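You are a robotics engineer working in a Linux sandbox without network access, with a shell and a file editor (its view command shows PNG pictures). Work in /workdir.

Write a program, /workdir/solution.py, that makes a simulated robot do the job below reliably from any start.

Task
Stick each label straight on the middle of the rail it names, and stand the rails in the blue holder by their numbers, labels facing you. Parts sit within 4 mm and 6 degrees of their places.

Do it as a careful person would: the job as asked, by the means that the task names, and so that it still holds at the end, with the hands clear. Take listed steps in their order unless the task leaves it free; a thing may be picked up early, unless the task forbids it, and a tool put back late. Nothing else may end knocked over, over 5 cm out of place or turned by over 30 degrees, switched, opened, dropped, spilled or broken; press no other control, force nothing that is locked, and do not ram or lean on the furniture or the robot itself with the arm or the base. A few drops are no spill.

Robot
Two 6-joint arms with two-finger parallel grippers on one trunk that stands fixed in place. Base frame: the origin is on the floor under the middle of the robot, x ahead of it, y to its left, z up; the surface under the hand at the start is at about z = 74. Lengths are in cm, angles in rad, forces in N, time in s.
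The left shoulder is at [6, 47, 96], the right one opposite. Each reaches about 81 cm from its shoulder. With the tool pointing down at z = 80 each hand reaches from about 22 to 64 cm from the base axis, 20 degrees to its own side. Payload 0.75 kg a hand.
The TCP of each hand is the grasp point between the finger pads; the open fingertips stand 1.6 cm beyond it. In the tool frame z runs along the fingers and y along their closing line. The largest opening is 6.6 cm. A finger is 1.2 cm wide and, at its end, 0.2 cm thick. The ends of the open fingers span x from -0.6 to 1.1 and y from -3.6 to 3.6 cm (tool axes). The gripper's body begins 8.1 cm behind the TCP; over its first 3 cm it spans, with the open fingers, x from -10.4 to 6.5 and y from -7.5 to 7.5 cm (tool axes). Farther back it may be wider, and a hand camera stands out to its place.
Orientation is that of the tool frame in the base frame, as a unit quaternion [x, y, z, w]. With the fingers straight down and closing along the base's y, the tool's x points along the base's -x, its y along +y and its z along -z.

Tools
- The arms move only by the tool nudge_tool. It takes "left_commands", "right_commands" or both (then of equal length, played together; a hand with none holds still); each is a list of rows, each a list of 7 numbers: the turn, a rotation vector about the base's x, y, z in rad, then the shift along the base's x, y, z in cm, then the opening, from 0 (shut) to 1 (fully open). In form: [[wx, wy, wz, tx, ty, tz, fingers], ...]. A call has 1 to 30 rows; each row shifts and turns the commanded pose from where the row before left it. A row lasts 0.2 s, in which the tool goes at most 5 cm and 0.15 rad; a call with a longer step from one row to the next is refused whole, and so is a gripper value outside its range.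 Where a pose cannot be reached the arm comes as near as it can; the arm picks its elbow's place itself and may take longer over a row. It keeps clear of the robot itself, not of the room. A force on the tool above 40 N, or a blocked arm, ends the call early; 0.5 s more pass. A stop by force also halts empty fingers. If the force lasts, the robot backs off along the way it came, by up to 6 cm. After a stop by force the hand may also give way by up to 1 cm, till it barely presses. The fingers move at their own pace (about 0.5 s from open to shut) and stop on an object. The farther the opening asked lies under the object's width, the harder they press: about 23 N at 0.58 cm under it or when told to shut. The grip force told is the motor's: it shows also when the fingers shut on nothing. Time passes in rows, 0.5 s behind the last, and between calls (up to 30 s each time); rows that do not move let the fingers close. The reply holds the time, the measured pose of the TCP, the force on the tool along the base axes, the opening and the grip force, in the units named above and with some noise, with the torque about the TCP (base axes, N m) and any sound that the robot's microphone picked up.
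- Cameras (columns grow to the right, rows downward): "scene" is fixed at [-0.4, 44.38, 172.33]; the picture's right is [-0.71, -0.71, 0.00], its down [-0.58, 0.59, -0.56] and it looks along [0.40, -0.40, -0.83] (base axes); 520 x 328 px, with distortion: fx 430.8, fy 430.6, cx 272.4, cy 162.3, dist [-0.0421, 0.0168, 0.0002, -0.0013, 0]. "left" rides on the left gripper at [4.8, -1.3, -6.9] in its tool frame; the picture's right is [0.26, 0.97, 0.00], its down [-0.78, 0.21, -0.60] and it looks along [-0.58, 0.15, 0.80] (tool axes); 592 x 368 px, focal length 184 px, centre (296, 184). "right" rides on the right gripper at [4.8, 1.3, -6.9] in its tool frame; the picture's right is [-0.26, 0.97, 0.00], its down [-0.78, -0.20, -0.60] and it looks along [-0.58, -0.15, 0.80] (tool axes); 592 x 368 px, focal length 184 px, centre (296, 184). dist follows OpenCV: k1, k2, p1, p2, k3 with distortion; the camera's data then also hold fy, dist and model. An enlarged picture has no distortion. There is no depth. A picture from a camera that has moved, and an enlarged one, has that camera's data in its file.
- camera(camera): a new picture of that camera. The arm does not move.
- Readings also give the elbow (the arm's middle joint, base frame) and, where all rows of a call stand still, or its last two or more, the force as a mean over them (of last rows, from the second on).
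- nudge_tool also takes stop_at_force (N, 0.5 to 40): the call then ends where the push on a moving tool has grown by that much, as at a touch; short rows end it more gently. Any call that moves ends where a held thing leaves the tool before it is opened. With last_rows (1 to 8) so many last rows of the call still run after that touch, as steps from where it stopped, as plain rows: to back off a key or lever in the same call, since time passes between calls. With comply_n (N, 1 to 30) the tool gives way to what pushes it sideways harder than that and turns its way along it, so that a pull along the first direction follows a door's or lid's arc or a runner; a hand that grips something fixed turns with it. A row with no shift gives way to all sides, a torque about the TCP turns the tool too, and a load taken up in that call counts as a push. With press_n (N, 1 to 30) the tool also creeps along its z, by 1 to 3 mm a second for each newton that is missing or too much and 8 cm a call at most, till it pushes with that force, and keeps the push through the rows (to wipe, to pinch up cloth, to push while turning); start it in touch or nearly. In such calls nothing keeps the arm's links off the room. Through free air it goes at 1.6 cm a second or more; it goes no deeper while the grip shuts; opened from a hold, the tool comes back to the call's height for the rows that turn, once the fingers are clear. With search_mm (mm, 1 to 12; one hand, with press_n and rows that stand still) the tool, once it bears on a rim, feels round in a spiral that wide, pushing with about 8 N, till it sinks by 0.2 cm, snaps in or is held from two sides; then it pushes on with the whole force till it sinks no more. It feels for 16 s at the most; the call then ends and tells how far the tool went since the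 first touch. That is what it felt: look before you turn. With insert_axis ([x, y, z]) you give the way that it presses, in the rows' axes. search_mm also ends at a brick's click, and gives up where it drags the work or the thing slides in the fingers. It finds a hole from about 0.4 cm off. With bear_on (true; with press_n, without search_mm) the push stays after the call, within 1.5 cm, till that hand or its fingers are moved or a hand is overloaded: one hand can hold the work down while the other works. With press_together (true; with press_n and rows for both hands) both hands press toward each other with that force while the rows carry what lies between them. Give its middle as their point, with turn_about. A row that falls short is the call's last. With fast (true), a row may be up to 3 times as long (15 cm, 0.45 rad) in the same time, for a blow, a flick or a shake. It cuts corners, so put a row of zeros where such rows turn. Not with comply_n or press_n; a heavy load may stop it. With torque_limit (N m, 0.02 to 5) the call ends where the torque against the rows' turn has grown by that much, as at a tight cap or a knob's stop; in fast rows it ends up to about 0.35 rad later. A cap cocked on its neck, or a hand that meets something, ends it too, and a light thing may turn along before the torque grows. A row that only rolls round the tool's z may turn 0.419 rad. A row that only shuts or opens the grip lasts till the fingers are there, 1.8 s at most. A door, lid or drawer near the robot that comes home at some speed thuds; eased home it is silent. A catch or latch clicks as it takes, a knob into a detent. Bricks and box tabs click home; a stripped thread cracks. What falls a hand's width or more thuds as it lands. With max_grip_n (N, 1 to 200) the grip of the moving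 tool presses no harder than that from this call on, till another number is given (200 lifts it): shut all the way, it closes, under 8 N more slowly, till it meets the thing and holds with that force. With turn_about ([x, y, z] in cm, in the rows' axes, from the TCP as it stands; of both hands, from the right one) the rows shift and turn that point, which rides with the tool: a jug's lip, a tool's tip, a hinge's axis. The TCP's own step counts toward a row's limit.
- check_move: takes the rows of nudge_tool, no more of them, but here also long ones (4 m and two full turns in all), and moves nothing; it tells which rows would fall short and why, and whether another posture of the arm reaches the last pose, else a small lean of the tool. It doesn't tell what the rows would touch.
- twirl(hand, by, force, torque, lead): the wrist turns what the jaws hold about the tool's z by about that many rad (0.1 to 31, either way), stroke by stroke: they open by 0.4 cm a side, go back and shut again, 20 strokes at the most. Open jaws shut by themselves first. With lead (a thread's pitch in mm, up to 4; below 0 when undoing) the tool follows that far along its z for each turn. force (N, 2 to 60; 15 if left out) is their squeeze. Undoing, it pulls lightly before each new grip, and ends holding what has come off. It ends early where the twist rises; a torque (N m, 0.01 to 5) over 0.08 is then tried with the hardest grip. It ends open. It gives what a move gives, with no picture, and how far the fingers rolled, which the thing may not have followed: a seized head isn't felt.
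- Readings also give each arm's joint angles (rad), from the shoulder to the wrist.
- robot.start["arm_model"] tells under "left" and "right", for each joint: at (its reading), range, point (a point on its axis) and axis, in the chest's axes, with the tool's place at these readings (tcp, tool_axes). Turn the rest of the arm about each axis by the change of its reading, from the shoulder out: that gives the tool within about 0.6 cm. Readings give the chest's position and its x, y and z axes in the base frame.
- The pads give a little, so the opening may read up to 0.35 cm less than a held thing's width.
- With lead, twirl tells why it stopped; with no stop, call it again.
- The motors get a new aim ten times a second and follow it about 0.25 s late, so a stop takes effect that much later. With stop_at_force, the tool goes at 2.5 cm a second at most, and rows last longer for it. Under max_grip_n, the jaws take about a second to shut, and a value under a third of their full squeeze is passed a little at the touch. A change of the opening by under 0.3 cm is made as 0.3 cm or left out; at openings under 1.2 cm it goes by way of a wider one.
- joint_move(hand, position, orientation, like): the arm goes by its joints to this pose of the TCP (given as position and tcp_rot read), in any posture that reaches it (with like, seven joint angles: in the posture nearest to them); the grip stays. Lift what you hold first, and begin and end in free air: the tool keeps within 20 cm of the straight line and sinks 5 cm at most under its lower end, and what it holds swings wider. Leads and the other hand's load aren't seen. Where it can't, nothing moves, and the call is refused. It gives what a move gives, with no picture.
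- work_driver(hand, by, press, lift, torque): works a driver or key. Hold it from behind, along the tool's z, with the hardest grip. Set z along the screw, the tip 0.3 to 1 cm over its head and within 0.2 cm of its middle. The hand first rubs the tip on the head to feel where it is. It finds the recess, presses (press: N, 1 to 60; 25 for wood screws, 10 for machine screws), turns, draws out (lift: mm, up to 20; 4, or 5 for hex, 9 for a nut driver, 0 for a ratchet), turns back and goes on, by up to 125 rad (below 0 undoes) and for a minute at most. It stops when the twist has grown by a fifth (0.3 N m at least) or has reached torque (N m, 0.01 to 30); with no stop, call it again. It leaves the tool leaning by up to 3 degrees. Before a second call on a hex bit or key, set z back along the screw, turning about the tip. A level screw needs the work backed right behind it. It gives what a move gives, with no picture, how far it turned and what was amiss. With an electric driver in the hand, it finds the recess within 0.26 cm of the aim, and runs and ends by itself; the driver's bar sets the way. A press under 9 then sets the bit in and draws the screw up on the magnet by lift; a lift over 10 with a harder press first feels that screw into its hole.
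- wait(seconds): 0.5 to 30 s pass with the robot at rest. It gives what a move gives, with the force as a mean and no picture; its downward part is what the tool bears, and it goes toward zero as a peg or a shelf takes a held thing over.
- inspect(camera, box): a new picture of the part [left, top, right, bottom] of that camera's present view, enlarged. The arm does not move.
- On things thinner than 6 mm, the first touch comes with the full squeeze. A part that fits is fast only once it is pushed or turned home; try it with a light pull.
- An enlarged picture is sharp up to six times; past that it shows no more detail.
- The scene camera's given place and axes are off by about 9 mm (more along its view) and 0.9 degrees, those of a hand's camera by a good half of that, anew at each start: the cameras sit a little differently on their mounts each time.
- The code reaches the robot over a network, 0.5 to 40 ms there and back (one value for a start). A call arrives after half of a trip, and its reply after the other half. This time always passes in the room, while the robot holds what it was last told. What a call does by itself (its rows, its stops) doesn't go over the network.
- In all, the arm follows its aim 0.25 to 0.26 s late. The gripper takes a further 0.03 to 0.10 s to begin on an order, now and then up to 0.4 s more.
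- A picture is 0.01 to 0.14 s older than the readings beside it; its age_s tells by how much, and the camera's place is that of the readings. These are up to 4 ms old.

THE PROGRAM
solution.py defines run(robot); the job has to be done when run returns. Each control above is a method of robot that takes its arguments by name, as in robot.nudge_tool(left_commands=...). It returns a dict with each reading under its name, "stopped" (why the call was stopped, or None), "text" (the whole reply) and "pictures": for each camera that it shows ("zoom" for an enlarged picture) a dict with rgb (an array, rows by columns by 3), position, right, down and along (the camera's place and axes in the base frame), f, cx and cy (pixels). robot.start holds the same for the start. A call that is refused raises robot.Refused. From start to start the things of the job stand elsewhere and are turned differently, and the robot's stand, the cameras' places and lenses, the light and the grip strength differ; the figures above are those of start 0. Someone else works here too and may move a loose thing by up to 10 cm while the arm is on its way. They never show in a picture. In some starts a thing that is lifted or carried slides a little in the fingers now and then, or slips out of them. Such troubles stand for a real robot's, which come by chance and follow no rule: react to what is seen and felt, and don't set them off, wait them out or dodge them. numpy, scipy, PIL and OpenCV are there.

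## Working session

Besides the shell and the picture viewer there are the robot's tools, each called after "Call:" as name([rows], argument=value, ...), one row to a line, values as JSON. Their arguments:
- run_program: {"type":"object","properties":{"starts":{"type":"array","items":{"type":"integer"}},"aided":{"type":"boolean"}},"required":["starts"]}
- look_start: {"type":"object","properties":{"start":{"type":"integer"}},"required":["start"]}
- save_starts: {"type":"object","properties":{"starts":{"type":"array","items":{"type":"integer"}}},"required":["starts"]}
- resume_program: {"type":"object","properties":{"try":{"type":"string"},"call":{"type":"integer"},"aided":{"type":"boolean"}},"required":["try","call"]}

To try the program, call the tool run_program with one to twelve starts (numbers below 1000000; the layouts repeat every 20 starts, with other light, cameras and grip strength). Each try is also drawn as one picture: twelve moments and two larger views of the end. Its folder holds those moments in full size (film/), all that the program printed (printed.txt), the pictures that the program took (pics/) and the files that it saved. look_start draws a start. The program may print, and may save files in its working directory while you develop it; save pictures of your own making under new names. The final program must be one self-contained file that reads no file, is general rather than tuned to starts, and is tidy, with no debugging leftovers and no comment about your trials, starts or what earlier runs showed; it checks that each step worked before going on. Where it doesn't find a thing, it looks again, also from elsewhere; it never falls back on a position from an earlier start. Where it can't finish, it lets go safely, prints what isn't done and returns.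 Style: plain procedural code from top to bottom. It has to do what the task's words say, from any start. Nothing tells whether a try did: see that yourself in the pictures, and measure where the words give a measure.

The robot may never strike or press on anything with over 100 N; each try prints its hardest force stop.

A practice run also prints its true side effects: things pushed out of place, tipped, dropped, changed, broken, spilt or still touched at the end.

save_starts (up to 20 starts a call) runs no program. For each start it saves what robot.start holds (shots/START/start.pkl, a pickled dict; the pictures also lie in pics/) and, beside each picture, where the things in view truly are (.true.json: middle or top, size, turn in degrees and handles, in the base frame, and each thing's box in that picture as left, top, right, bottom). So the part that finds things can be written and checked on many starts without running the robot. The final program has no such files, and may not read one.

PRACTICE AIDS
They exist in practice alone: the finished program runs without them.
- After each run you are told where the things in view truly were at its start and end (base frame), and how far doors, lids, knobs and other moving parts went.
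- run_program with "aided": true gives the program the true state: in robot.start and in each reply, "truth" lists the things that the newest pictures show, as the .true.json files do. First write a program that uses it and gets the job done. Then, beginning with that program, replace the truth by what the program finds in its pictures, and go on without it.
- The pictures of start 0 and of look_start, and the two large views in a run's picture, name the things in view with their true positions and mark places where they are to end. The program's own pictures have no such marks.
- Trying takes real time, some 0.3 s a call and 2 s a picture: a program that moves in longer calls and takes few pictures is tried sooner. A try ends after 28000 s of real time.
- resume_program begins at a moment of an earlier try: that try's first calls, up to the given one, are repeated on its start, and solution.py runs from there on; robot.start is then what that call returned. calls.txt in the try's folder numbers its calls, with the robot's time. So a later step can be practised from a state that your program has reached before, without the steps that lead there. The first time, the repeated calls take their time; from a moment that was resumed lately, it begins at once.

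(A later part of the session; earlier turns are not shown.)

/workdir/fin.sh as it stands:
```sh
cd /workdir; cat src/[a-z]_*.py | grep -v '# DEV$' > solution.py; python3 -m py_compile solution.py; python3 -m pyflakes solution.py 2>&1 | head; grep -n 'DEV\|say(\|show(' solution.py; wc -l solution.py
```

```bash
cd /workdir && cat src/e_survey.py src/g_rails.py src/dev.py
```

```text
# ---------------------------------------------------------------- looking round

# TCP (y toward the arm's own side), heading toward the middle, pitch and roll in degrees
LOOKOUTS = [((32, 15, 106), 20, 92, 0), ((36, 10, 104), 0, 92, -90), ((38, 33, 104), 0, 88, -90),
            ((40, 25, 104), 15, 75, 0), ((32, 47, 106), 0, 92, 0)]
MORE_LOOKOUTS = [((40, 55, 104), 0, 80, -90), ((34, 8, 100), 60, 85, 0), ((34, 25, 100), 0, 108, 0),
                 ((42, 40, 105), 10, 68, 0), ((42, 10, 104), 25, 72, 0), ((34, 30, 100), 30, 95, 90)]
FINGER_BOX = (148, 92, 444, 276)
THINGS = ("holder", "dispenser", *RAIL_LENGTH)
PRINT = np.array([(x, y, 0) for y in np.arange(1.0, 2.9, 0.1) for x in np.arange(-1.85, 1.9, 0.1)])
NUMERALS = {1: [[(0.15, 0.72), (0.52, 0.92), (0.52, 0.08)], [(0.12, 0.08), (0.92, 0.08)]],
            2: [[(0.14, 0.72), (0.27, 0.9), (0.7, 0.9), (0.84, 0.7), (0.66, 0.48), (0.14, 0.08), (0.9, 0.08)]],
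            3: [[(0.14, 0.75), (0.3, 0.92), (0.7, 0.92), (0.83, 0.72), (0.6, 0.53), (0.38, 0.53), (0.7, 0.5),
                 (0.86, 0.28), (0.7, 0.08), (0.28, 0.08), (0.1, 0.25)]],
            4: [[(0.7, 0.02), (0.7, 0.93), (0.1, 0.29), (0.98, 0.29)]]}


def lookout(hand, where, heading, pitch, roll):
    side = 1 if hand == "left" else -1
    return shift(where[0], side * where[1], where[2]) @ pointing(-side * rad(heading), rad(pitch), -side * rad(roll))


def park(hand):
    travel(hand, lookout(hand, *LOOKOUTS[-1]), 1.5)


def take_turn(hand):
    """The arms work one at a time: the other one waits over its own side."""
    if S["working"] not in (hand, None):
        park(S["working"])
    S["working"] = hand


def survey():
    """Find everything, and learn on the way how the arms and cameras really sit."""
    for hand in HANDS:
        park(hand)
    views = []
    for hand in ("right", "left"):
        take_turn(hand)
        close_ups = []
        for k, stand in enumerate(LOOKOUTS):
            travel(hand, lookout(hand, *stand), 1.5)
            set_grip(hand, (FULL_GAP, 3.5)[k % 2])
            close_ups.append(look(hand, FINGER_BOX))
            set_grip(hand, FULL_GAP)
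            views.append(look(hand))
        measure_fingers(hand, close_ups)
    for view in views:
        view["hidden"] = finger_mask(view)
        view["shows"] = [name for name in THINGS if discover(view, name)]
    for hand, stand in product(("right", "left"), MORE_LOOKOUTS):
        if len(S["where"]) < len(THINGS):
            take_turn(hand)
            travel(hand, lookout(hand, *stand), 1.5)
            views.append(look(hand))
            views[-1]["shows"] = [name for name in THINGS if discover(views[-1], name)]
    missing = [name for name in THINGS if name not in S["where"]]
    if "holder" in missing or "dispenser" in missing:
        raise Trouble("can't find the " + " or the ".join(missing))
    for view, name in product(views, list(S["where"])):       # by now, parts of things can be told apart too
        if name not in view["shows"]:
            refine(view, name)
    map_table(views)


def viewpoints(hand, point, distance):
    """Free poses from which the camera looks down at a point, the best first."""
    radial, obstacles = yaw_of(point - SHOULDER[hand]), room()
    load = LABEL_BALLS if S["label in hand"] and hand == "right" else None
    for pitch in (95, 80, 65):
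        for heading, roll in ((0, 0), (0, 90), (0, -90), (45, 0), (-45, 0), (45, 90), (-45, -90)):
            T = shift(*point) @ pointing(radial + rad(heading), rad(pitch), rad(roll)) @ shift(z=-distance)
            if passable(hand, [T], obstacles, FULL_GAP, 3, load):
                yield T


def search(name, hands):
    """Look for a thing that isn't where it was: from over its last place, then from all the lookouts."""
    last = place(name)[:3, 3] if name in S["index"] else np.array([35.0, 0, 75])
    stands = [(hand, T) for hand in hands for T in list(viewpoints(hand, last, 24))[:2]]
    stands += [(hand, lookout(hand, *stand)) for hand in hands for stand in LOOKOUTS + MORE_LOOKOUTS]
    for hand, T in stands:
        take_turn(hand)
        travel(hand, T, 1.5)
        view = look(hand)
        if discover(view, name):
            for other in [other for other, where in S["where"].items() if where == "table" and other != name]:
                find(view, other)
            return
        if name in S["on rail"] and is_standing(view, name):
            S["where"][name] = "holder"
            return
    S["merit"][name] = 0
    raise DeadEnd(f"can't find the {name}")


def doubt(name):
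    """Allow for a thing having shifted a little, or for the arm erring otherwise in a new posture."""
    i = S["index"][name]
    S["P"][i, i] += np.diag(np.square((0.5, 0.5, 0.04, *np.multiply((0.2, 0.02, 0.02), leans(name)))))


def sight(view, name):
    """Measure a thing afresh; True if the picture fixes its place well."""
    hand = view["hand"]
    doubt(name)
    if not find(view, name):
        return False
    _, H = sensitivity(lambda x: inv(camera_pose(view, x)) @ place(name, x), [hand, hand + " camera", name], S["x"])
    return np.diag(H @ S["P"] @ H.T)[:2].max() < 0.15 ** 2


def best_match(cost):
    """The one-to-one pairing of rows with columns that costs least."""
    return min(permutations(range(len(cost))), key=lambda p: sum(row[k] for row, k in zip(cost, p)))


def label_patch(view, T, area):
    """The tones in a part of the label that lies at T."""
    x, y = np.meshgrid(np.linspace(*area[:2], 24), np.linspace(*area[2:], 32))
    return tones(sample(view["light"], pixels(view, apply(inv(camera_pose(view)) @ T, np.dstack([x, y, 0 * x])))))


def shades(view, points):
    """The lightness at points given in the camera's axes, and which of them are in sight."""
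    uv = pixels(view, points)
    return sample(np.log(view["light"].mean(2)), uv), sample(view["hidden"], uv, 1) == 0


def copy_print(view, T):
    """The print on the upper part of the label that lies at T."""
    spread = np.diag(np.square((0.2, 0.2, 0.02, 0.005, 0.005, 0.01)))
    seen = fit_edges(view, LABEL_MODEL, inv(camera_pose(view)) @ T, spread, (3, 2, 2), view["hidden"])["pose"]
    return shades(view, apply(seen, [PRINT]))[0][0]


def match_print(view, name, T, tilts=(0,)):
    """Find the upper end of a label that lies near T, and may rise behind that end.  Returns its
    x, y, turn and tilt from there, or None if it isn't seen."""
    end, across, back = inv(camera_pose(view)) @ T @ shift(y=3), PRINT[:, 0], PRINT[:, 1] - 3
    guesses = np.array(list(product(np.arange(-1, 1.1, 0.2), np.arange(-1.6, 1.7, 0.2), (-0.08, 0, 0.08), tilts)))
    steps = np.array(list(product((0, -1, 1), repeat=4))) * (0.1, 0.1, 0.04, 0.08 * (len(tilts) > 1))
    for k in range(14):
        x, y, yaw, tilt = guesses.T[..., None]
        c, s, along = np.cos(yaw), np.sin(yaw), back * np.cos(tilt)
        got, seen = shades(view, apply(end, np.dstack([x + c * across - s * along, y + s * across + c * along,
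                                                       -back * np.sin(tilt)])))
        share = seen.mean(1, keepdims=True) + 1e-6
        a, b = ((v - (v * seen).mean(1, keepdims=True) / share) * seen for v in (got, S["print"][name]))
        likeness = (a * b).sum(1) / np.maximum(norm(a, axis=1), 0.25 * norm(b, axis=1) + 1e-6) / (norm(b, axis=1) + 1e-6)
        likeness *= np.minimum(share[:, 0] / 0.35, 1)
        best = guesses[likeness.argmax()]
        guesses = np.maximum(best + steps * 0.8 ** k, (-9, -9, -9, 0))
    say("match", name, best[:2].round(2), np.degrees(best[2:]).round(1), likeness.max().round(2))  # DEV
    return best if likeness.max() > 0.75 else None


def read_labels(views):
    """Which rail each label names, by its swatch, and which number it bears."""
    numerals = []
    for strokes in NUMERALS.values():
        canvas = np.zeros((32, 24), np.uint8)
        cv2.polylines(canvas, [np.int32(np.multiply(s, (24, 32))) for s in strokes], False, 255, 4)
        numerals.append(cv2.GaussianBlur(np.float32(canvas), (0, 0), 1.5).ravel())
    colour_cost, number_cost, prints = np.zeros((4, 4)), np.zeros((4, 4)), []
    with_margin = PRINT + 0.2 * (PRINT - PRINT.mean(0))
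    for k in range(4):
        T = place("dispenser") @ label_slot(k)
        clear = [view for view in views if shades(view, apply(inv(camera_pose(view)) @ T, [with_margin]))[1].all()]
        if not clear:
            return False
        prints.append(np.mean([copy_print(view, T) for view in clear], axis=0))
        for view in clear:
            paper = np.median(label_patch(view, T, (-1.9, -1.7, -2.5, 2.5)), axis=(0, 1))
            swatch = np.median(label_patch(view, T, (0.3, 1.4, 1.4, 2.4)), axis=(0, 1)) - paper
            colour_cost[k] += [norm((swatch + COLOURS["white"][0] - COLOURS[name][0]) * (1, 2, 2))
                               for name in RAIL_LENGTH]
            ink = -label_patch(view, T, (-1.62, -0.3, 1.1, 2.78))[..., 0].ravel()
            number_cost[k] -= np.corrcoef(ink, numerals)[0, 1:]
    names = [list(RAIL_LENGTH)[k] for k in best_match(colour_cost)]
    S["on liner"], S["print"] = {name: label_slot(k) for k, name in enumerate(names)}, dict(zip(names, prints))
    S["number"] = {name: k + 1 for name, k in zip(names, best_match(number_cost))}
    say(colour_cost.round(1).tolist(), number_cost.round(1).tolist(), S["number"])  # DEV
    return True


def study_labels():
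    """Look closely at the labels from several sides, which also trues up the right arm."""
    take_turn("right")
    views = []
    for heading, pitch, roll, distance in ((0, 95, 0, 14), (35, 70, 0, 14), (-35, 75, 90, 14), (10, 75, 90, 9),
                                           (-35, 75, 0, 14), (0, 85, 0, 20), (0, 85, -90, 18), (0, 70, 0, 20)):
        T = place("dispenser") @ pointing(rad(90 + heading), rad(pitch), rad(roll)) @ shift(-2, 0, -distance)
        if passable("right", [T], room(), FULL_GAP, 2):
            travel("right", T, 1.0)
            before, view = place("dispenser"), look("right")
            if not (discover(view, "dispenser") or refine(view, "dispenser")):
                search("dispenser", ["right"])
            views = views + [view] if norm(difference(before, place("dispenser"))[:2]) < 1.5 else []
            if len(views) >= 3 and read_labels(views):
                return
    if not read_labels(views):
        raise Trouble("can't read the labels")


# ---------------------------------------------------------------- handling the rails

def check_place(hand, name, planned):
    """Measure a thing that the hand is about to work on; it has to be where the plan has it."""
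    here = tool_pose(hand)
    seen = sight(look(hand), name)
    if not seen:
        slide(hand, shift(z=3) @ here, within=None)
        search(name, [hand] + [other for other in HANDS if other != hand])
    off = difference(planned, place(name))
    say("check", name, off[[0, 1, 5]].round(2), seen)  # DEV
    if S["where"][name] != "table" or norm(off[:2]) > 1.5 or norm(off[3:]) > 0.12:
        raise Trouble(f"the {name} is not where it was")
    if not seen:
        take_turn(hand)
        travel(hand, here, 0.15)


def grips(hand, name):
    """Whether the rail is between the fingers; if not, it has to be looked for."""
    if abs(gap(hand) - RAIL_WIDTH) < 0.35:
        return True
    if S["where"][name] == hand:
        set_place(name, pose(name))
        S["fallen"].add(name)
    S["lost"].add(name)
    return False


def check_grip(hand, name):
    if not grips(hand, name):
        raise Trouble(f"the {name} rail is not in the fingers")


def mask_held(view, name):
    cover(view, view["hidden"], apply(inv(mount(view["hand"])) @ in_hand(), corners(shape(name)[0][1])), 2)
    return view


def sight_held(hand, name, box=None):
    """Measure how the rail lies in the hand; returns the picture, or None if it doesn't show that."""
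    for part in (box, None):
        check_grip(hand, name)
        view = look(hand, part)
        for scale, share in ((1, 0.86), (4, 0.75), (1, 0.6)):
            add_unknown("slip", value("slip") * (0, 1, 1, 1, 0, 0),
                        (0.05, 0.25 * scale, 0.15 * scale, 0.04 * scale, 0.01, 0.01))
            if measure(view, in_sight(view, name, pose(name), model_of(name)),
                       lambda x: inv(mount(hand, x)) @ in_hand(x), ["slip", hand + " camera"], view["hidden"],
                       least=(40, share)):
                say("slip", value("slip").round(2))  # DEV
                return view
        say("held rail not measured")  # DEV
        set_grip(hand, 0)
    check_grip(hand, name)
    return None


def check_held(hand, name, box=None):
    view = sight_held(hand, name, box)
    if view is None:
        raise Trouble(f"can't see how the {name} rail lies in the hand")
    return view


def haul(hand, name, poses):
    """Take the held rail through poses."""
    if not slide(hand, *[T @ inv(in_hand()) for T in poses], step=2.0, within=None):
        raise Trouble(f"the {hand} arm was stopped with the {name} rail")


def take(hand, name, G):
    """Grip a lying rail across its width."""
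    planned = place(name)
    take_turn(hand)
    set_grip(hand, FULL_GAP)
    travel(hand, UP @ planned @ G)
    check_place(hand, name, planned)
    slide(hand, shift(z=2.4) @ place(name) @ G, within=0.15)
    check_place(hand, name, place(name))
    if not creep(hand, place(name) @ G):
        raise Trouble(f"the fingers met something at the {name} rail")
    set_grip(hand, 0)
    show("shut", hand)  # DEV
    check_grip(hand, name)
    S["where"][name], S["grasp"], S["way"] = hand, G, [place(name)]
    add_unknown("slip", np.zeros(6), np.zeros(6))


def put_down(hand, name, T):
    """Lay the held rail at T, from over it, and let go."""
    sight_held(hand, name)
    slide(hand, shift(z=1.2) @ T @ inv(in_hand()), within=0.25)
    slide(hand, shift(z=0.05) @ T @ inv(in_hand()), step=1.0, within=None)
    check_grip(hand, name)
    set_place(name, pose(name))
    set_grip(hand, FULL_GAP)
    S["fallen"].discard(name)
    slide(hand, UP @ tool_pose(hand), within=None)
    check_place(hand, name, place(name))


def put_back(hand, name):
    """Take a held rail back the way it came and let go of it."""
    check_grip(hand, name)
    nearest = 1 + np.argmin([norm(difference(pose(name), T) * (1, 1, 1, 15, 15, 15)) for T in S["way"][1:]])
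    travel(hand, S["way"][nearest] @ inv(in_hand()))
    haul(hand, name, S["way"][nearest:0:-1])
    put_down(hand, name, S["way"][0])


def carry(name, hand, G, lift, goal):
    planned = place(name)
    take(hand, name, G)
    S["way"] += [place(name) @ inv(planned) @ T for T in lift]
    haul(hand, name, S["way"][1:])
    check_held(hand, name)
    S["tried"].add((name, *np.round(goal[:2, 3])))
    travel(hand, UP @ goal @ G)
    put_down(hand, name, goal)


def shove(name, hand, G, way):
    """Push a rail along the table, out of a tight spot."""
    planned = place(name)
    take_turn(hand)
    set_grip(hand, 4)
    travel(hand, UP @ planned @ G)
    check_place(hand, name, planned)
    set_grip(hand, 0)
    T = place(name)
    if creep(hand, T @ G):
        creep(hand, T @ way @ shift(*0.8 * unit(way[:3, 3])) @ G, 0.7)
        set_place(name, T @ way, (0.7, 0.7, 0.1))
    slide(hand, UP @ tool_pose(hand), within=None)
    set_grip(hand, 4)
    check_place(hand, name, T @ way)


def sight_over_holder(hand, name):
    """Measure the held rail and the holder; False if the holder doesn't show."""
    view = check_held(hand, name, FINGER_BOX)
    seen = refine(mask_held(view, name), "holder")
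    if not seen:
        doubt("holder")
        seen = refine(mask_held(look(hand), name), "holder")
    say("end", apply(inv(over_pocket(name, 0) @ shift(y=-RAIL_LENGTH[name] / 2)) @ pose(name), (0, -RAIL_LENGTH[name] / 2, 0)).round(2), S["reading"][hand + "_ft_force"])  # DEV
    return seen


def insert(hand, name):
    """Line the rail up over its pocket and lower it; where it catches on the rim, lift it and try
    again a little aside."""
    for x, z in ((0, 0), (0, 0), (0, 1), (0, -1), (1, 0), (-1, 0), (1, 1), (-1, -1), (1, -1), (-1, 1)):
        aside, seen = shift(0.45 * x, 0, 0.4 * z), False
        for height in (1.2, 0.7):
            slide(hand, over_pocket(name, height) @ aside @ inv(in_hand()), step=1.0, within=0.12 * height)
            seen |= sight_over_holder(hand, name)
        if not seen:
            S["lost"].add("holder")
            raise Trouble(f"the holder is not under the {name} rail")
        for height in (0.45, 0.2, -0.05):
            slide(hand, over_pocket(name, height) @ aside @ inv(in_hand()), within=None)
        for depth in (0.9, 2.4, HOLDER_HEIGHT - POCKET_FLOOR):
            slide(hand, over_pocket(name, -depth) @ aside @ inv(in_hand()), step=1.0, within=None)
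            sight_over_holder(hand, name)
            if over_pocket(name, 0)[2, 3] - pose(name)[2, 3] < 0.7 * depth - 0.15:
                break
        else:
            return
    raise Trouble(f"the {name} rail won't go into its pocket")


def stand(name, hand, G, twist, trail):
    """Take a rail by its top end, raise it and lower it into its pocket."""
    take(hand, name, G)
    poses = raising(name, place(name), twist, trail)
    S["way"] = poses + way_to_holder(name, poses[-1])
    haul(hand, name, S["way"][1:CLEAR_OF_TABLE + 1])
    check_held(hand, name, FINGER_BOX)
    haul(hand, name, S["way"][CLEAR_OF_TABLE + 1:-1])
    slide(hand, S["way"][-2] @ inv(in_hand()), step=1.0, within=0.5)
    haul(hand, name, S["way"][-1:])
    doubt("holder")
    sight_over_holder(hand, name)
    insert(hand, name)
    set_grip(hand, 6.3)
    S["where"][name] = "holder"
    slide(hand, tool_pose(hand) @ shift(z=-4), within=None)
    if not is_standing(look(hand), name):
        S["lost"].add(name)
        raise Trouble(f"the {name} rail doesn't stand in its pocket")


# ---- development helpers
import pickle
np.set_printoptions(precision=3,suppress=True,linewidth=170)
VIEWS={}; NOTES=[]; DEV=dict(n=0,tag='',save=True)
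def log_view(v):
    DEV['n']+=1; v['name']=n=f"{DEV['n']:03d}{DEV['tag']}"; v['x']=S['x'].copy(); v['index']=dict(S['index']); VIEWS[n]=v
    if DEV['n']>30:
        for k in list(VIEWS)[:-3]: VIEWS[k].pop('light',0); VIEWS[k].pop('kinds',0)
def note(v,model,fit,names,ok):
    what=[n for n in names if n not in HANDS and 'camera' not in n and n!='table'] or ['fingers']
    NOTES.append(f"{v.get('name')} {'+'.join(what)} {'ok' if ok else 'NO'} {fit['count']} {fit['share']:.2f}")
    v.setdefault('marks',[]).append((pixels(v,apply(fit['pose'],model[:,:3])),fit['good'],fit['seen'],ok))
def drawn(v):
    im=v['rgb'][...,::-1].copy()
    for uv,good,seen,ok in v.get('marks',[]):
        for j,u in enumerate(uv):
            col=((0,255,0) if ok else (0,255,255)) if good[j] else (0,0,255) if seen[j] else (255,0,0)
            if np.abs(u).max()<3000: cv2.circle(im,tuple(int(x) for x in u*16),10,col,-1,cv2.LINE_AA,4)
    return im
def proj(pic,P):
    d=np.atleast_2d(P)-pic['position']; z=d@pic['along']
    return np.stack([pic['f']*(d@pic['right'])/z+pic['cx'],pic['f']*(d@pic['down'])/z+pic['cy']],-1)
def zoom_scene(n,P,half=28):
    u,v=proj(DEV.get('scene') or S['robot'].start['pictures']['scene'],P)[0]; r=S['robot'].inspect(camera='scene',box=[int(b) for b in [max(0,u-half*1.58),max(0,v-half),min(520,u+half*1.58),min(328,v+half)]])
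    cv2.imwrite(n+'.png',r['pictures']['zoom']['rgb'][...,::-1]); return r
def truth(name,r=None):
    for t in (r or S['robot'].wait(seconds=.5)).get('truth',[]):
        if t['name']==name: return t
def dump():
    pickle.dump({k:v for k,v in S.items() if k not in('robot','views')},open('state.pkl','wb'))
    pickle.dump({n:{k:a for k,a in v.items() if k not in('light','kinds','marks')} for n,v in VIEWS.items()},open('views.pkl','wb'))
    for n,v in VIEWS.items(): cv2.imwrite(n+'.jpg',drawn(v),[cv2.IMWRITE_JPEG_QUALITY,92])
    open('notes.txt','w').write('\n'.join(NOTES)+'\n')
def say(*a): print(f"[{S['reading']['time']:.0f}s #{DEV['n']}]",*a,file=open('log.txt','a'))
def show(n,h='right'):
    r=S['reading']; say(n,tool_pose(h)[:3,3].round(2),r[h+'_ft_force'],'gap',r[h+'_finger_gap'],r[h+'_grip_force'],r['stopped'] or '',{k:v for k,v in r.items() if 'sound' in k or 'short' in k or 'heard' in k} or '')
def tell(name):
    t=truth(name); say('  truth',name,t and (t['centre'],t['yaw'],t['tilt'],t['foot_top_z']))
def both(n,h='right'):
    if not DEV.get('zoom'): return
    r=S['robot'].inspect(camera=h,box=[196,90,376,202]); k=DEV['z']=DEV.get('z',0)+1
    cv2.imwrite(f'z{k:02d}.png',r['pictures']['zoom']['rgb'][...,::-1]); zoom_scene(f'z{k:02d}s',apply(tool_pose(h),TIP),20); say('zoom',k,n)
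def label_truth(name):
    r=S['robot'].wait(seconds=.5); t=truth(name+' rail label',r); b=truth(name+' rail',r)
    if t and b:
        B=shift(*b['centre'])@about_z(rad(b['yaw'])); say('   TRUE label on rail',apply(inv(B),t['centre']).round(2),t['yaw']-b['yaw'],t['tilt'],t['foot_top_z'],'rail',b['centre'],b['yaw'])
def restore(robot,path):
    S.clear(); S.update(pickle.load(open(f'/workdir/runs/{path}/state.pkl','rb'))); S['robot']=robot; S['reading']=robot.wait(seconds=.5)
    DEV['scene']=robot.camera(camera='scene')['pictures']['scene']
def rail_error(name):
    r=S['robot'].wait(seconds=.5); b=truth(name+' rail',r); t=truth(name+' rail label',r)
    if not (b and t): return ''
    B=inv(place(name)); return 'rail true-est',apply(B,b['centre'])[:2].round(2).tolist(),b['centre'][:2],'label',(apply(B,t['centre'])-apply(B,b['centre'])).round(2).tolist()
def mishap(name):
    say('  reading',S['reading']['stopped'],[S['reading'][h+'_finger_gap'] for h in HANDS])
    DEV['m']=DEV.get('m',0)+1; r=S['robot'].inspect(camera='scene',box=[100,60,480,300]); cv2.imwrite(f"m{DEV['m']}.png",r['pictures']['zoom']['rgb'][...,::-1]); say('  truth',truth(name+' rail',r) and [truth(name+' rail',r)[k] for k in('centre','yaw','tilt')])
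def depth_truth(name):
    t=truth(name+' rail label')
    if t: say('depth',(3-(apply(inv(tool_pose('right')),t['centre'])-TIP)[2]).round(2),(apply(inv(tool_pose('right')),t['centre'])-TIP)[:2].round(2))
def restore_at(robot,path,k,table,labelled):
    restore(robot,path); v=pickle.load(open(f'/workdir/runs/{path}/views.pkl','rb'))[f'{k:03d}']; S['x'][:len(v['x'])]=v['x']
    for n in table: S['where'][n]='table'
    S['on rail']={n:ON_FACE for n in labelled}; S['lost']=set(); S['working']='right'
    for h in HANDS: S['grip'][h]=gap(h)/FULL_GAP; S['lead'][h]=np.zeros(6)
def end_truth(name,T):
    t=[a for a in S['reading'].get('truth',[]) if a['name']==name+' rail label']; tip=apply(inv(T)@tool_pose('right'),TIP-(0,gap('right')/2,0))
    say('rise',tip[1:].round(2))
    if t: t=t[0]; say('lifted',t['tilt'],(t['foot_top_z'][1]-81.55-tip[2]).round(2),apply(inv(T),t['centre'])[1].round(1))
def trace():
    if 'trace' not in DEV: return
    tr=DEV['trace']; name,T=tr[:2]; t=[a for a in S['reading'].get('truth',[]) if a['name']==name+' rail label']
    tip=apply(inv(T)@tool_pose('right'),TIP-(0,gap('right')/2,0))
    if len(tr)==2: tr.append(t and apply(inv(T),t[0]['centre'])[1])
    tr.append(f"{100*(tip[1]+3):.0f},{100*tip[2]:.0f}"+(f"|{10*(apply(inv(T),t[0]['centre'])[1]-tr[2]):.0f},{10*(t[0]['foot_top_z'][1]-81.6):.0f},{t[0]['tilt']:.0f}" if t else ''))
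def stop_note(hand):
    import traceback
    say('STOP',S['reading']['stopped'][11:85].replace('the force on the tool passed its limit at ',''),tool_pose(hand)[:3,3].round(1),gap(hand),'<'.join(f.name for f in traceback.extract_stack()[-3:-9:-1]))
def label_height(name):
    t=truth(name+' rail label'); return round(t['foot_top_z'][1]-75.8,1) if t else -1
def rtrace(tag=''):
    if 'rt' not in DEV: return
    tr=DEV['rt']; name,T=tr[:2]; get=lambda n:next((a for a in S['reading'].get('truth',[]) if a['name']==n),None)
    t,b=get(name+' rail label'),get(name+' rail')
    if not(t and b): return
    tip=apply(inv(T)@tool_pose('right'),TIP-(0,gap('right')/2,0)); fr=apply(inv(T)@tool_pose('right'),TIP+(0,gap('right')/2,0))
    L,B=apply(inv(T),t['centre']),apply(inv(T),b['centre'])
    if len(tr)==2: tr.append(B[1])
    r=B[1]-tr[2]
    tr.append(f"{tag}{10*(tip[1]-r):.0f},{10*tip[2]:.0f}"+(f"^{10*(fr[1]-r):.0f},{10*fr[2]:.0f}" if fr[2]<.6 else '')+f"|r{10*r:.0f} {10*(L-B)[1]:.0f},h{10*(t['foot_top_z'][1]-75.8):.0f},t{t['tilt']:.0f};")
```

```bash
cd /workdir && bash fin.sh && cat > unused.py <<'EOF'
import ast,re,collections
src=open('solution.py').read(); t=ast.parse(src)
top=[]
for n in t.body:
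    if isinstance(n,(ast.FunctionDef,ast.ClassDef)): top.append(n.name)
    elif isinstance(n,ast.Assign):
        for x in ast.walk(n.targets[0]):
            if isinstance(x,ast.Name): top.append(x.id)
    elif isinstance(n,(ast.Import,ast.ImportFrom)): top+=[a.asname or a.name for a in n.names]
loads=collections.Counter(x.id for x in ast.walk(t) if isinstance(x,ast.Name) and isinstance(x.ctx,ast.Load))
print('unused top',[n for n in top if not loads[n]]); print('dups',[n for n,c in collections.Counter(top).items() if c>1])
import builtins
for f in t.body:
    if isinstance(f,ast.FunctionDef):
        st={x.id for x in ast.walk(f) if isinstance(x,ast.Name) and isinstance(x.ctx,ast.Store)}|{a.arg for g in ast.walk(f) if isinstance(g,ast.arguments) for a in g.args+([g.vararg] if g.vararg else [])+([g.kwarg] if g.kwarg else [])+g.kwonlyargs}|{h.name for h in ast.walk(f) if isinstance(h,ast.ExceptHandler) and h.name}|{g.name for g in ast.walk(f) if isinstance(g,ast.FunctionDef) and g is not f}
        ld={x.id for x in ast.walk(f) if isinstance(x,ast.Name) and isinstance(x.ctx,ast.Load)}
        if st-ld-{'_'}: print(f.name,'unused',st-ld-{'_'})
        und=ld-st-set(top)-set(dir(builtins))
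        if und: print(f.name,'UNDEFINED',und)
print('long',[i+1 for i,l in enumerate(src.split('\n')) if len(l)>125])
keys=collections.Counter(re.findall(r'S\["([^"]+)"\]',src)); print({k:v for k,v in keys.items() if v<2})
EOF
python3 unused.py; cp -r src src_old12
```

```text
python3.13: No module named pyflakes
2060 solution.py
unused top ['run']
dups []
long []
{'to rim': 1, 'to clutter': 1}
```

Call:
run_program(starts=[401,402,403,404,405,406,407,408,409,410,411,412])

```text
start 401: the program ran to its end; ended at 1130 s after 1005 calls; force stops 0; side effects: none; picture: runs/190_start401/film.png
truly, at the start (base frame, cm): walnut rail middle [38.5, -2.7, 74.9], turned -75.0 degrees; walnut rail label middle [25.1, -53.8, 81.6], turned -116.0 degrees; white rail middle [42.3, 23.5, 74.9], turned 79.0 degrees; white rail label middle [30.2, -43.0, 81.6], turned -116.0 degrees; oak rail middle [32.8, 8.7, 74.9], turned -95.0 degrees; oak rail label middle [22.5, -59.2, 81.6], turned -116.0 degrees; grey rail middle [26.2, -26.7, 74.9], turned -3.0 degrees; grey rail label middle [27.6, -48.4, 81.6], turned -116.0 degrees
truly, at the end (base frame, cm): walnut rail middle [42.0, -12.3, 86.8], turned -89.0 degrees; walnut rail label middle [41.1, -12.4, 86.9], turned -89.0 degrees; white rail middle [42.0, -19.5, 85.3], turned 90.0 degrees; white rail label middle [41.0, -19.7, 85.3], turned -90.0 degrees; oak rail middle [41.9, -26.7, 83.8], turned -90.0 degrees; oak rail label middle [41.0, -26.8, 83.8], turned -90.0 degrees; grey rail middle [42.0, -33.9, 82.3], turned -90.0 degrees; grey rail label middle [41.1, -33.8, 82.3], turned -90.0 degrees; part label dispenser middle [33.5, -54.8, 77.7], turned -121.0 degrees

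start 402: the program ran to its end; ended at 1064 s after 860 calls; force stops 0; side effects: none; picture: runs/190_start402/film.png
truly, at the start (base frame, cm): walnut rail middle [41.0, -0.6, 74.9], turned 93.0 degrees; walnut rail label middle [46.7, -60.6, 81.6], turned -82.0 degrees; white rail middle [43.7, 20.8, 74.9], turned -125.0 degrees; white rail label middle [45.0, -48.8, 81.6], turned -82.0 degrees; oak rail middle [36.8, 8.1, 74.9], turned -89.0 degrees; oak rail label middle [47.5, -66.6, 81.6], turned -82.0 degrees; grey rail middle [29.0, -24.1, 74.9], turned -93.0 degrees; grey rail label middle [45.8, -54.7, 81.6], turned -82.0 degrees
truly, at the end (base frame, cm): walnut rail middle [47.0, -12.3, 86.8], turned 90.0 degrees; walnut rail label middle [46.1, -12.4, 87.0], turned -90.0 degrees; white rail middle [47.0, -19.5, 85.3], turned -90.0 degrees; white rail label middle [46.1, -19.6, 85.4], turned -90.0 degrees; oak rail middle [47.0, -26.7, 83.8], turned -90.0 degrees; oak rail label middle [46.1, -26.8, 84.0], turned -90.0 degrees; grey rail middle [47.0, -33.8, 82.3], turned -90.0 degrees; grey rail label middle [46.1, -33.7, 82.3], turned -90.0 degrees; part label dispenser middle [50.2, -57.1, 77.7], turned -82.0 degrees

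start 403: the program ran to its end; ended at 1001 s after 860 calls; force stops 0; side effects: none; picture: runs/190_start403/film.png
truly, at the start (base frame, cm): walnut rail middle [43.4, -1.5, 74.9], turned -97.0 degrees; walnut rail label middle [35.6, -46.2, 81.6], turned -67.0 degrees; white rail middle [51.2, 17.5, 74.9], turned -88.0 degrees; white rail label middle [31.0, -35.1, 81.6], turned -67.0 degrees; oak rail middle [38.2, 8.6, 74.9], turned -89.0 degrees; oak rail label middle [37.9, -51.8, 81.6], turned -67.0 degrees; grey rail middle [36.5, -17.1, 74.9], turned 59.0 degrees; grey rail label middle [33.3, -40.7, 81.6], turned -67.0 degrees; part label dispenser middle [38.3, -41.9, 77.7], turned -67.0 degrees
truly, at the end (base frame, cm): walnut rail middle [52.0, -12.3, 86.8], turned 90.0 degrees; walnut rail label middle [51.1, -12.3, 86.9], turned -90.0 degrees; white rail middle [52.0, -19.4, 85.3], turned 90.0 degrees; white rail label middle [51.0, -19.3, 85.4], turned -90.0 degrees; oak rail middle [52.0, -26.7, 83.8], turned 90.0 degrees; oak rail label middle [51.0, -26.6, 83.9], turned -90.0 degrees; grey rail middle [52.0, -33.8, 82.3], turned -90.0 degrees; grey rail label middle [51.1, -33.7, 82.5], turned -90.0 degrees; part label dispenser middle [38.2, -41.9, 77.7], turned -68.0 degrees

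start 404: the program ran to its end; ended at 1075 s after 909 calls; force stops 0; side effects: none; picture: runs/190_start404/film.png
truly, at the start (base frame, cm): walnut rail middle [30.3, 8.8, 74.9], turned -97.0 degrees; walnut rail label middle [30.9, -50.4, 81.6], turned -96.0 degrees; white rail middle [34.3, 30.3, 74.9], turned -111.0 degrees; white rail label middle [32.2, -38.5, 81.6], turned -96.0 degrees; oak rail middle [31.5, 18.7, 74.9], turned -83.0 degrees; oak rail label middle [30.2, -56.4, 81.6], turned -96.0 degrees; grey rail middle [25.9, -14.2, 74.9], turned -102.0 degrees; grey rail label middle [31.5, -44.4, 81.6], turned -96.0 degrees; labelling leaflet middle [66.7, -17.1, 87.3], turned -91.0 degrees; part label dispenser middle [35.3, -47.9, 77.7], turned -96.0 degrees
truly, at the end (base frame, cm): walnut rail middle [42.0, -2.1, 86.8], turned -90.0 degrees; walnut rail label middle [41.1, -2.1, 86.9], turned -90.0 degrees; white rail middle [42.0, -9.3, 85.3], turned -90.0 degrees; white rail label middle [41.0, -9.4, 85.3], turned -90.0 degrees; oak rail middle [41.9, -16.5, 83.8], turned -90.0 degrees; oak rail label middle [41.0, -16.5, 83.9], turned -90.0 degrees; grey rail middle [42.0, -23.7, 82.3], turned -90.0 degrees; grey rail label middle [41.1, -23.7, 82.4], turned -90.0 degrees; part label dispenser middle [35.2, -47.9, 77.7], turned -97.0 degrees

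start 405: the program ran to its end; ended at 1161 s after 1013 calls; force stops 0; side effects: none; picture: runs/190_start405/film.png
truly, at the start (base frame, cm): walnut rail middle [29.4, 9.4, 74.9], turned -88.0 degrees; walnut rail label middle [29.8, -47.3, 81.6], turned -83.0 degrees; white rail middle [42.6, 31.5, 74.9], turned -116.0 degrees; white rail label middle [28.5, -35.3, 81.6], turned -83.0 degrees; oak rail middle [23.7, 17.0, 74.9], turned -91.0 degrees; oak rail label middle [30.5, -53.2, 81.6], turned -83.0 degrees; grey rail middle [26.9, -15.8, 74.9], turned -60.0 degrees; grey rail label middle [29.1, -41.3, 81.6], turned -83.0 degrees; labelling leaflet middle [65.6, -10.5, 87.3], turned -80.0 degrees; part label dispenser middle [33.6, -43.8, 77.7], turned -83.0 degrees
truly, at the end (base frame, cm): walnut rail middle [42.1, -2.1, 86.8], turned -90.0 degrees; walnut rail label middle [41.1, -2.0, 86.9], turned -90.0 degrees; white rail middle [41.9, -9.4, 85.3], turned -90.0 degrees; white rail label middle [41.0, -9.5, 85.4], turned -90.0 degrees; oak rail middle [41.9, -16.7, 83.8], turned -90.0 degrees; oak rail label middle [41.0, -16.7, 83.8], turned -90.0 degrees; grey rail middle [42.0, -23.9, 82.3], turned -90.0 degrees; grey rail label middle [41.0, -24.0, 82.3], turned -90.0 degrees; part label dispenser middle [33.5, -43.8, 77.7], turned -83.0 degrees

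start 406: the program ran to its end; ended at 1020 s after 872 calls; force stops 0; side effects: none; picture: runs/190_start406/film.png
truly, at the start (base frame, cm): walnut rail middle [36.2, 4.9, 74.9], turned -90.0 degrees; walnut rail label middle [29.7, -52.8, 81.6], turned -85.0 degrees; white rail middle [36.4, 28.5, 74.9], turned -61.0 degrees; white rail label middle [28.6, -40.8, 81.6], turned -85.0 degrees; oak rail middle [37.9, 14.4, 74.9], turned -82.0 degrees; oak rail label middle [30.2, -58.8, 81.6], turned -85.0 degrees; grey rail middle [29.2, -8.7, 74.9], turned -91.0 degrees; grey rail label middle [29.1, -46.8, 81.6], turned -85.0 degrees
truly, at the end (base frame, cm): walnut rail middle [42.0, -7.1, 86.8], turned -90.0 degrees; walnut rail label middle [41.1, -7.1, 86.9], turned -90.0 degrees; white rail middle [42.0, -14.5, 85.3], turned -90.0 degrees; white rail label middle [41.1, -14.5, 85.3], turned -90.0 degrees; oak rail middle [42.0, -21.5, 83.8], turned -90.0 degrees; oak rail label middle [41.1, -21.5, 83.8], turned -90.0 degrees; grey rail middle [42.1, -28.9, 82.3], turned -90.0 degrees; grey rail label middle [41.1, -28.8, 82.5], turned -90.0 degrees; part label dispenser middle [33.5, -49.4, 77.7], turned -85.0 degrees

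start 407: the program ran to its end; ended at 1112 s after 918 calls; force stops 0; side effects: none; picture: runs/190_start407/film.png
truly, at the start (base frame, cm): walnut rail middle [42.7, -1.4, 74.9], turned -82.0 degrees; walnut rail label middle [47.3, -62.8, 81.6], turned -87.0 degrees; white rail middle [39.6, 23.9, 74.9], turned 5.0 degrees; white rail label middle [46.7, -50.8, 81.6], turned -87.0 degrees; oak rail middle [43.0, 7.5, 74.9], turned -90.0 degrees; oak rail label middle [47.6, -68.8, 81.6], turned -87.0 degrees; grey rail middle [32.5, -22.0, 74.9], turned 27.0 degrees; grey rail label middle [47.0, -56.8, 81.6], turned -87.0 degrees; labelling leaflet middle [76.0, -23.7, 87.3], turned -75.0 degrees
truly, at the end (base frame, cm): walnut rail middle [52.0, -12.3, 86.8], turned -90.0 degrees; walnut rail label middle [51.0, -12.5, 86.8], turned -90.0 degrees; white rail middle [52.0, -19.4, 85.3], turned -90.0 degrees; white rail label middle [51.1, -19.5, 85.4], turned -90.0 degrees; oak rail middle [52.0, -26.7, 83.8], turned 90.0 degrees; oak rail label middle [51.1, -26.7, 83.9], turned -90.0 degrees; grey rail middle [52.0, -33.7, 82.3], turned 90.0 degrees; grey rail label middle [51.0, -33.8, 82.4], turned -90.0 degrees; part label dispenser middle [51.1, -59.6, 77.7], turned -87.0 degrees

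start 408: the program ran to its end; ended at 1003 s after 819 calls; force stops 0; side effects: none; picture: runs/190_start408/film.png
truly, at the start (base frame, cm): walnut rail middle [42.6, 8.3, 74.9], turned -90.0 degrees; walnut rail label middle [37.1, -51.6, 81.6], turned -83.0 degrees; white rail middle [45.6, 32.9, 74.9], turned 18.0 degrees; white rail label middle [35.7, -39.7, 81.6], turned -83.0 degrees; oak rail middle [39.8, 15.8, 74.9], turned -88.0 degrees; oak rail label middle [37.8, -57.6, 81.6], turned -83.0 degrees; grey rail middle [29.9, -17.4, 74.9], turned 168.0 degrees; grey rail label middle [36.4, -45.7, 81.6], turned -83.0 degrees; labelling leaflet middle [73.3, -12.9, 87.3], turned -92.0 degrees
truly, at the end (base frame, cm): walnut rail middle [47.1, -2.1, 86.8], turned -90.0 degrees; walnut rail label middle [46.2, -2.1, 86.8], turned -90.0 degrees; white rail middle [47.0, -9.5, 85.3], turned 90.0 degrees; white rail label middle [46.1, -9.5, 85.3], turned -90.0 degrees; oak rail middle [47.0, -16.6, 83.8], turned -90.0 degrees; oak rail label middle [46.0, -16.6, 83.7], turned -90.0 degrees; grey rail middle [47.0, -23.7, 82.3], turned 90.0 degrees; grey rail label middle [46.1, -23.7, 82.2], turned -90.0 degrees; part label dispenser middle [40.7, -48.2, 77.7], turned -84.0 degrees

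start 409: the program ran to its end; ended at 1137 s after 961 calls; force stops 0; side effects: none; picture: runs/190_start409/film.png
truly, at the start (base frame, cm): walnut rail middle [35.6, -5.6, 74.9], turned -87.0 degrees; walnut rail label middle [26.9, -59.0, 81.6], turned -107.0 degrees; white rail middle [47.4, 16.5, 74.9], turned 110.0 degrees; white rail label middle [30.4, -47.5, 81.6], turned -107.0 degrees; oak rail middle [31.7, 4.2, 74.9], turned -79.0 degrees; oak rail label middle [25.1, -64.7, 81.6], turned -107.0 degrees; grey rail middle [27.6, -31.6, 74.9], turned -37.0 degrees; grey rail label middle [28.7, -53.2, 81.6], turned -107.0 degrees; part label dispenser middle [31.7, -57.3, 77.7], turned -107.0 degrees; labelling leaflet middle [69.1, -22.5, 87.3], turned -94.0 degrees
truly, at the end (base frame, cm): walnut rail middle [42.0, -17.1, 86.8], turned -90.0 degrees; walnut rail label middle [41.1, -17.0, 87.0], turned -90.0 degrees; white rail middle [42.0, -24.5, 85.3], turned -90.0 degrees; white rail label middle [41.1, -24.4, 85.5], turned -90.0 degrees; oak rail middle [42.0, -31.5, 83.8], turned -90.0 degrees; oak rail label middle [41.1, -31.5, 83.9], turned -90.0 degrees; grey rail middle [42.0, -38.7, 82.3], turned -90.0 degrees; grey rail label middle [41.1, -38.6, 82.4], turned -90.0 degrees; part label dispenser middle [31.7, -57.3, 77.7], turned -107.0 degrees

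start 410: the program ran to its end; ended at 1199 s after 991 calls; force stops 0; side effects: none; picture: runs/190_start410/film.png
truly, at the start (base frame, cm): walnut rail middle [33.3, 7.4, 74.9], turned -88.0 degrees; walnut rail label middle [29.7, -48.0, 81.6], turned -103.0 degrees; white rail middle [43.6, 34.0, 74.9], turned 35.0 degrees; white rail label middle [32.5, -36.3, 81.6], turned -103.0 degrees; oak rail middle [25.0, 15.9, 74.9], turned -90.0 degrees; oak rail label middle [28.3, -53.9, 81.6], turned -103.0 degrees; grey rail middle [27.4, -16.8, 74.9], turned 104.0 degrees; grey rail label middle [31.1, -42.2, 81.6], turned -103.0 degrees; labelling leaflet middle [63.3, -12.8, 87.3], turned -102.0 degrees; part label dispenser middle [34.4, -46.1, 77.7], turned -103.0 degrees
truly, at the end (base frame, cm): walnut rail middle [41.9, -2.1, 86.8], turned -90.0 degrees; walnut rail label middle [41.0, -2.1, 87.0], turned -90.0 degrees; white rail middle [42.1, -9.4, 85.3], turned 90.0 degrees; white rail label middle [41.1, -9.4, 85.4], turned -90.0 degrees; oak rail middle [42.1, -16.7, 83.8], turned -90.0 degrees; oak rail label middle [41.2, -16.9, 83.9], turned -90.0 degrees; grey rail middle [42.0, -23.9, 82.3], turned 90.0 degrees; grey rail label middle [41.1, -23.8, 82.4], turned -90.0 degrees; part label dispenser middle [34.4, -46.0, 77.7], turned -103.0 degrees

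start 411: the program ran to its end; ended at 1089 s after 963 calls; force stops 0; side effects: none; picture: runs/190_start411/film.png
truly, at the start (base frame, cm): walnut rail middle [32.2, -9.0, 74.9], turned -81.0 degrees; walnut rail label middle [31.0, -59.3, 81.6], turned -56.0 degrees; white rail middle [43.7, 18.5, 74.9], turned -44.0 degrees; white rail label middle [24.3, -49.3, 81.6], turned -56.0 degrees; oak rail middle [34.2, 1.4, 74.9], turned -100.0 degrees; oak rail label middle [34.3, -64.3, 81.6], turned -56.0 degrees; grey rail middle [27.2, -31.7, 74.9], turned -27.0 degrees; grey rail label middle [27.7, -54.3, 81.6], turned -56.0 degrees; part label dispenser middle [32.8, -54.5, 77.7], turned -56.0 degrees; labelling leaflet middle [69.2, -27.3, 87.3], turned -87.0 degrees
truly, at the end (base frame, cm): walnut rail middle [41.9, -17.3, 86.8], turned -90.0 degrees; walnut rail label middle [41.0, -17.3, 86.9], turned -90.0 degrees; white rail middle [41.9, -24.5, 85.3], turned -90.0 degrees; white rail label middle [41.0, -24.6, 85.3], turned -90.0 degrees; oak rail middle [41.9, -31.7, 83.8], turned -90.0 degrees; oak rail label middle [41.0, -31.7, 83.8], turned -90.0 degrees; grey rail middle [42.0, -38.8, 82.3], turned -90.0 degrees; grey rail label middle [41.1, -38.8, 82.3], turned -90.0 degrees; part label dispenser middle [36.0, -52.4, 77.7], turned -67.0 degrees

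start 412: the program ran to its end; ended at 1024 s after 881 calls; force stops 0; side effects: none; picture: runs/190_start412/film.png
truly, at the start (base frame, cm): walnut rail middle [32.8, 8.7, 74.9], turned -90.0 degrees; walnut rail label middle [45.3, -49.6, 81.6], turned -104.0 degrees; white rail middle [33.0, 30.7, 74.9], turned -104.0 degrees; white rail label middle [48.3, -38.0, 81.6], turned -104.0 degrees; oak rail middle [40.4, 16.7, 74.9], turned -93.0 degrees; oak rail label middle [43.8, -55.4, 81.6], turned -104.0 degrees; grey rail middle [26.6, -9.1, 74.9], turned 176.0 degrees; grey rail label middle [46.8, -43.8, 81.6], turned -104.0 degrees; labelling leaflet middle [70.6, -9.2, 87.3], turned -107.0 degrees
truly, at the end (base frame, cm): walnut rail middle [46.9, -2.3, 86.8], turned -90.0 degrees; walnut rail label middle [46.0, -2.2, 86.9], turned -90.0 degrees; white rail middle [46.9, -9.5, 85.3], turned -90.0 degrees; white rail label middle [46.0, -9.4, 85.4], turned -90.0 degrees; oak rail middle [47.0, -16.7, 83.8], turned -90.0 degrees; oak rail label middle [46.1, -16.6, 83.7], turned -90.0 degrees; grey rail middle [47.0, -23.9, 82.3], turned 90.0 degrees; grey rail label middle [46.1, -23.8, 82.4], turned -90.0 degrees; part label dispenser middle [50.0, -47.8, 77.7], turned -104.0 degrees
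```

```bash
cd /workdir; for d in runs/190_*; do echo "$d: $(cat $d/printed.txt | head -5)"; done; ls runs/190_start401
```

```text
runs/190_start401: 
runs/190_start402: 
runs/190_start403: 
runs/190_start404: 
runs/190_start405: 
runs/190_start406: 
runs/190_start407: 
runs/190_start408: 
runs/190_start409: 
runs/190_start410: 
runs/190_start411: 
runs/190_start412: 
calls.txt
film
film.png
pics
printed.txt
solution.py
```

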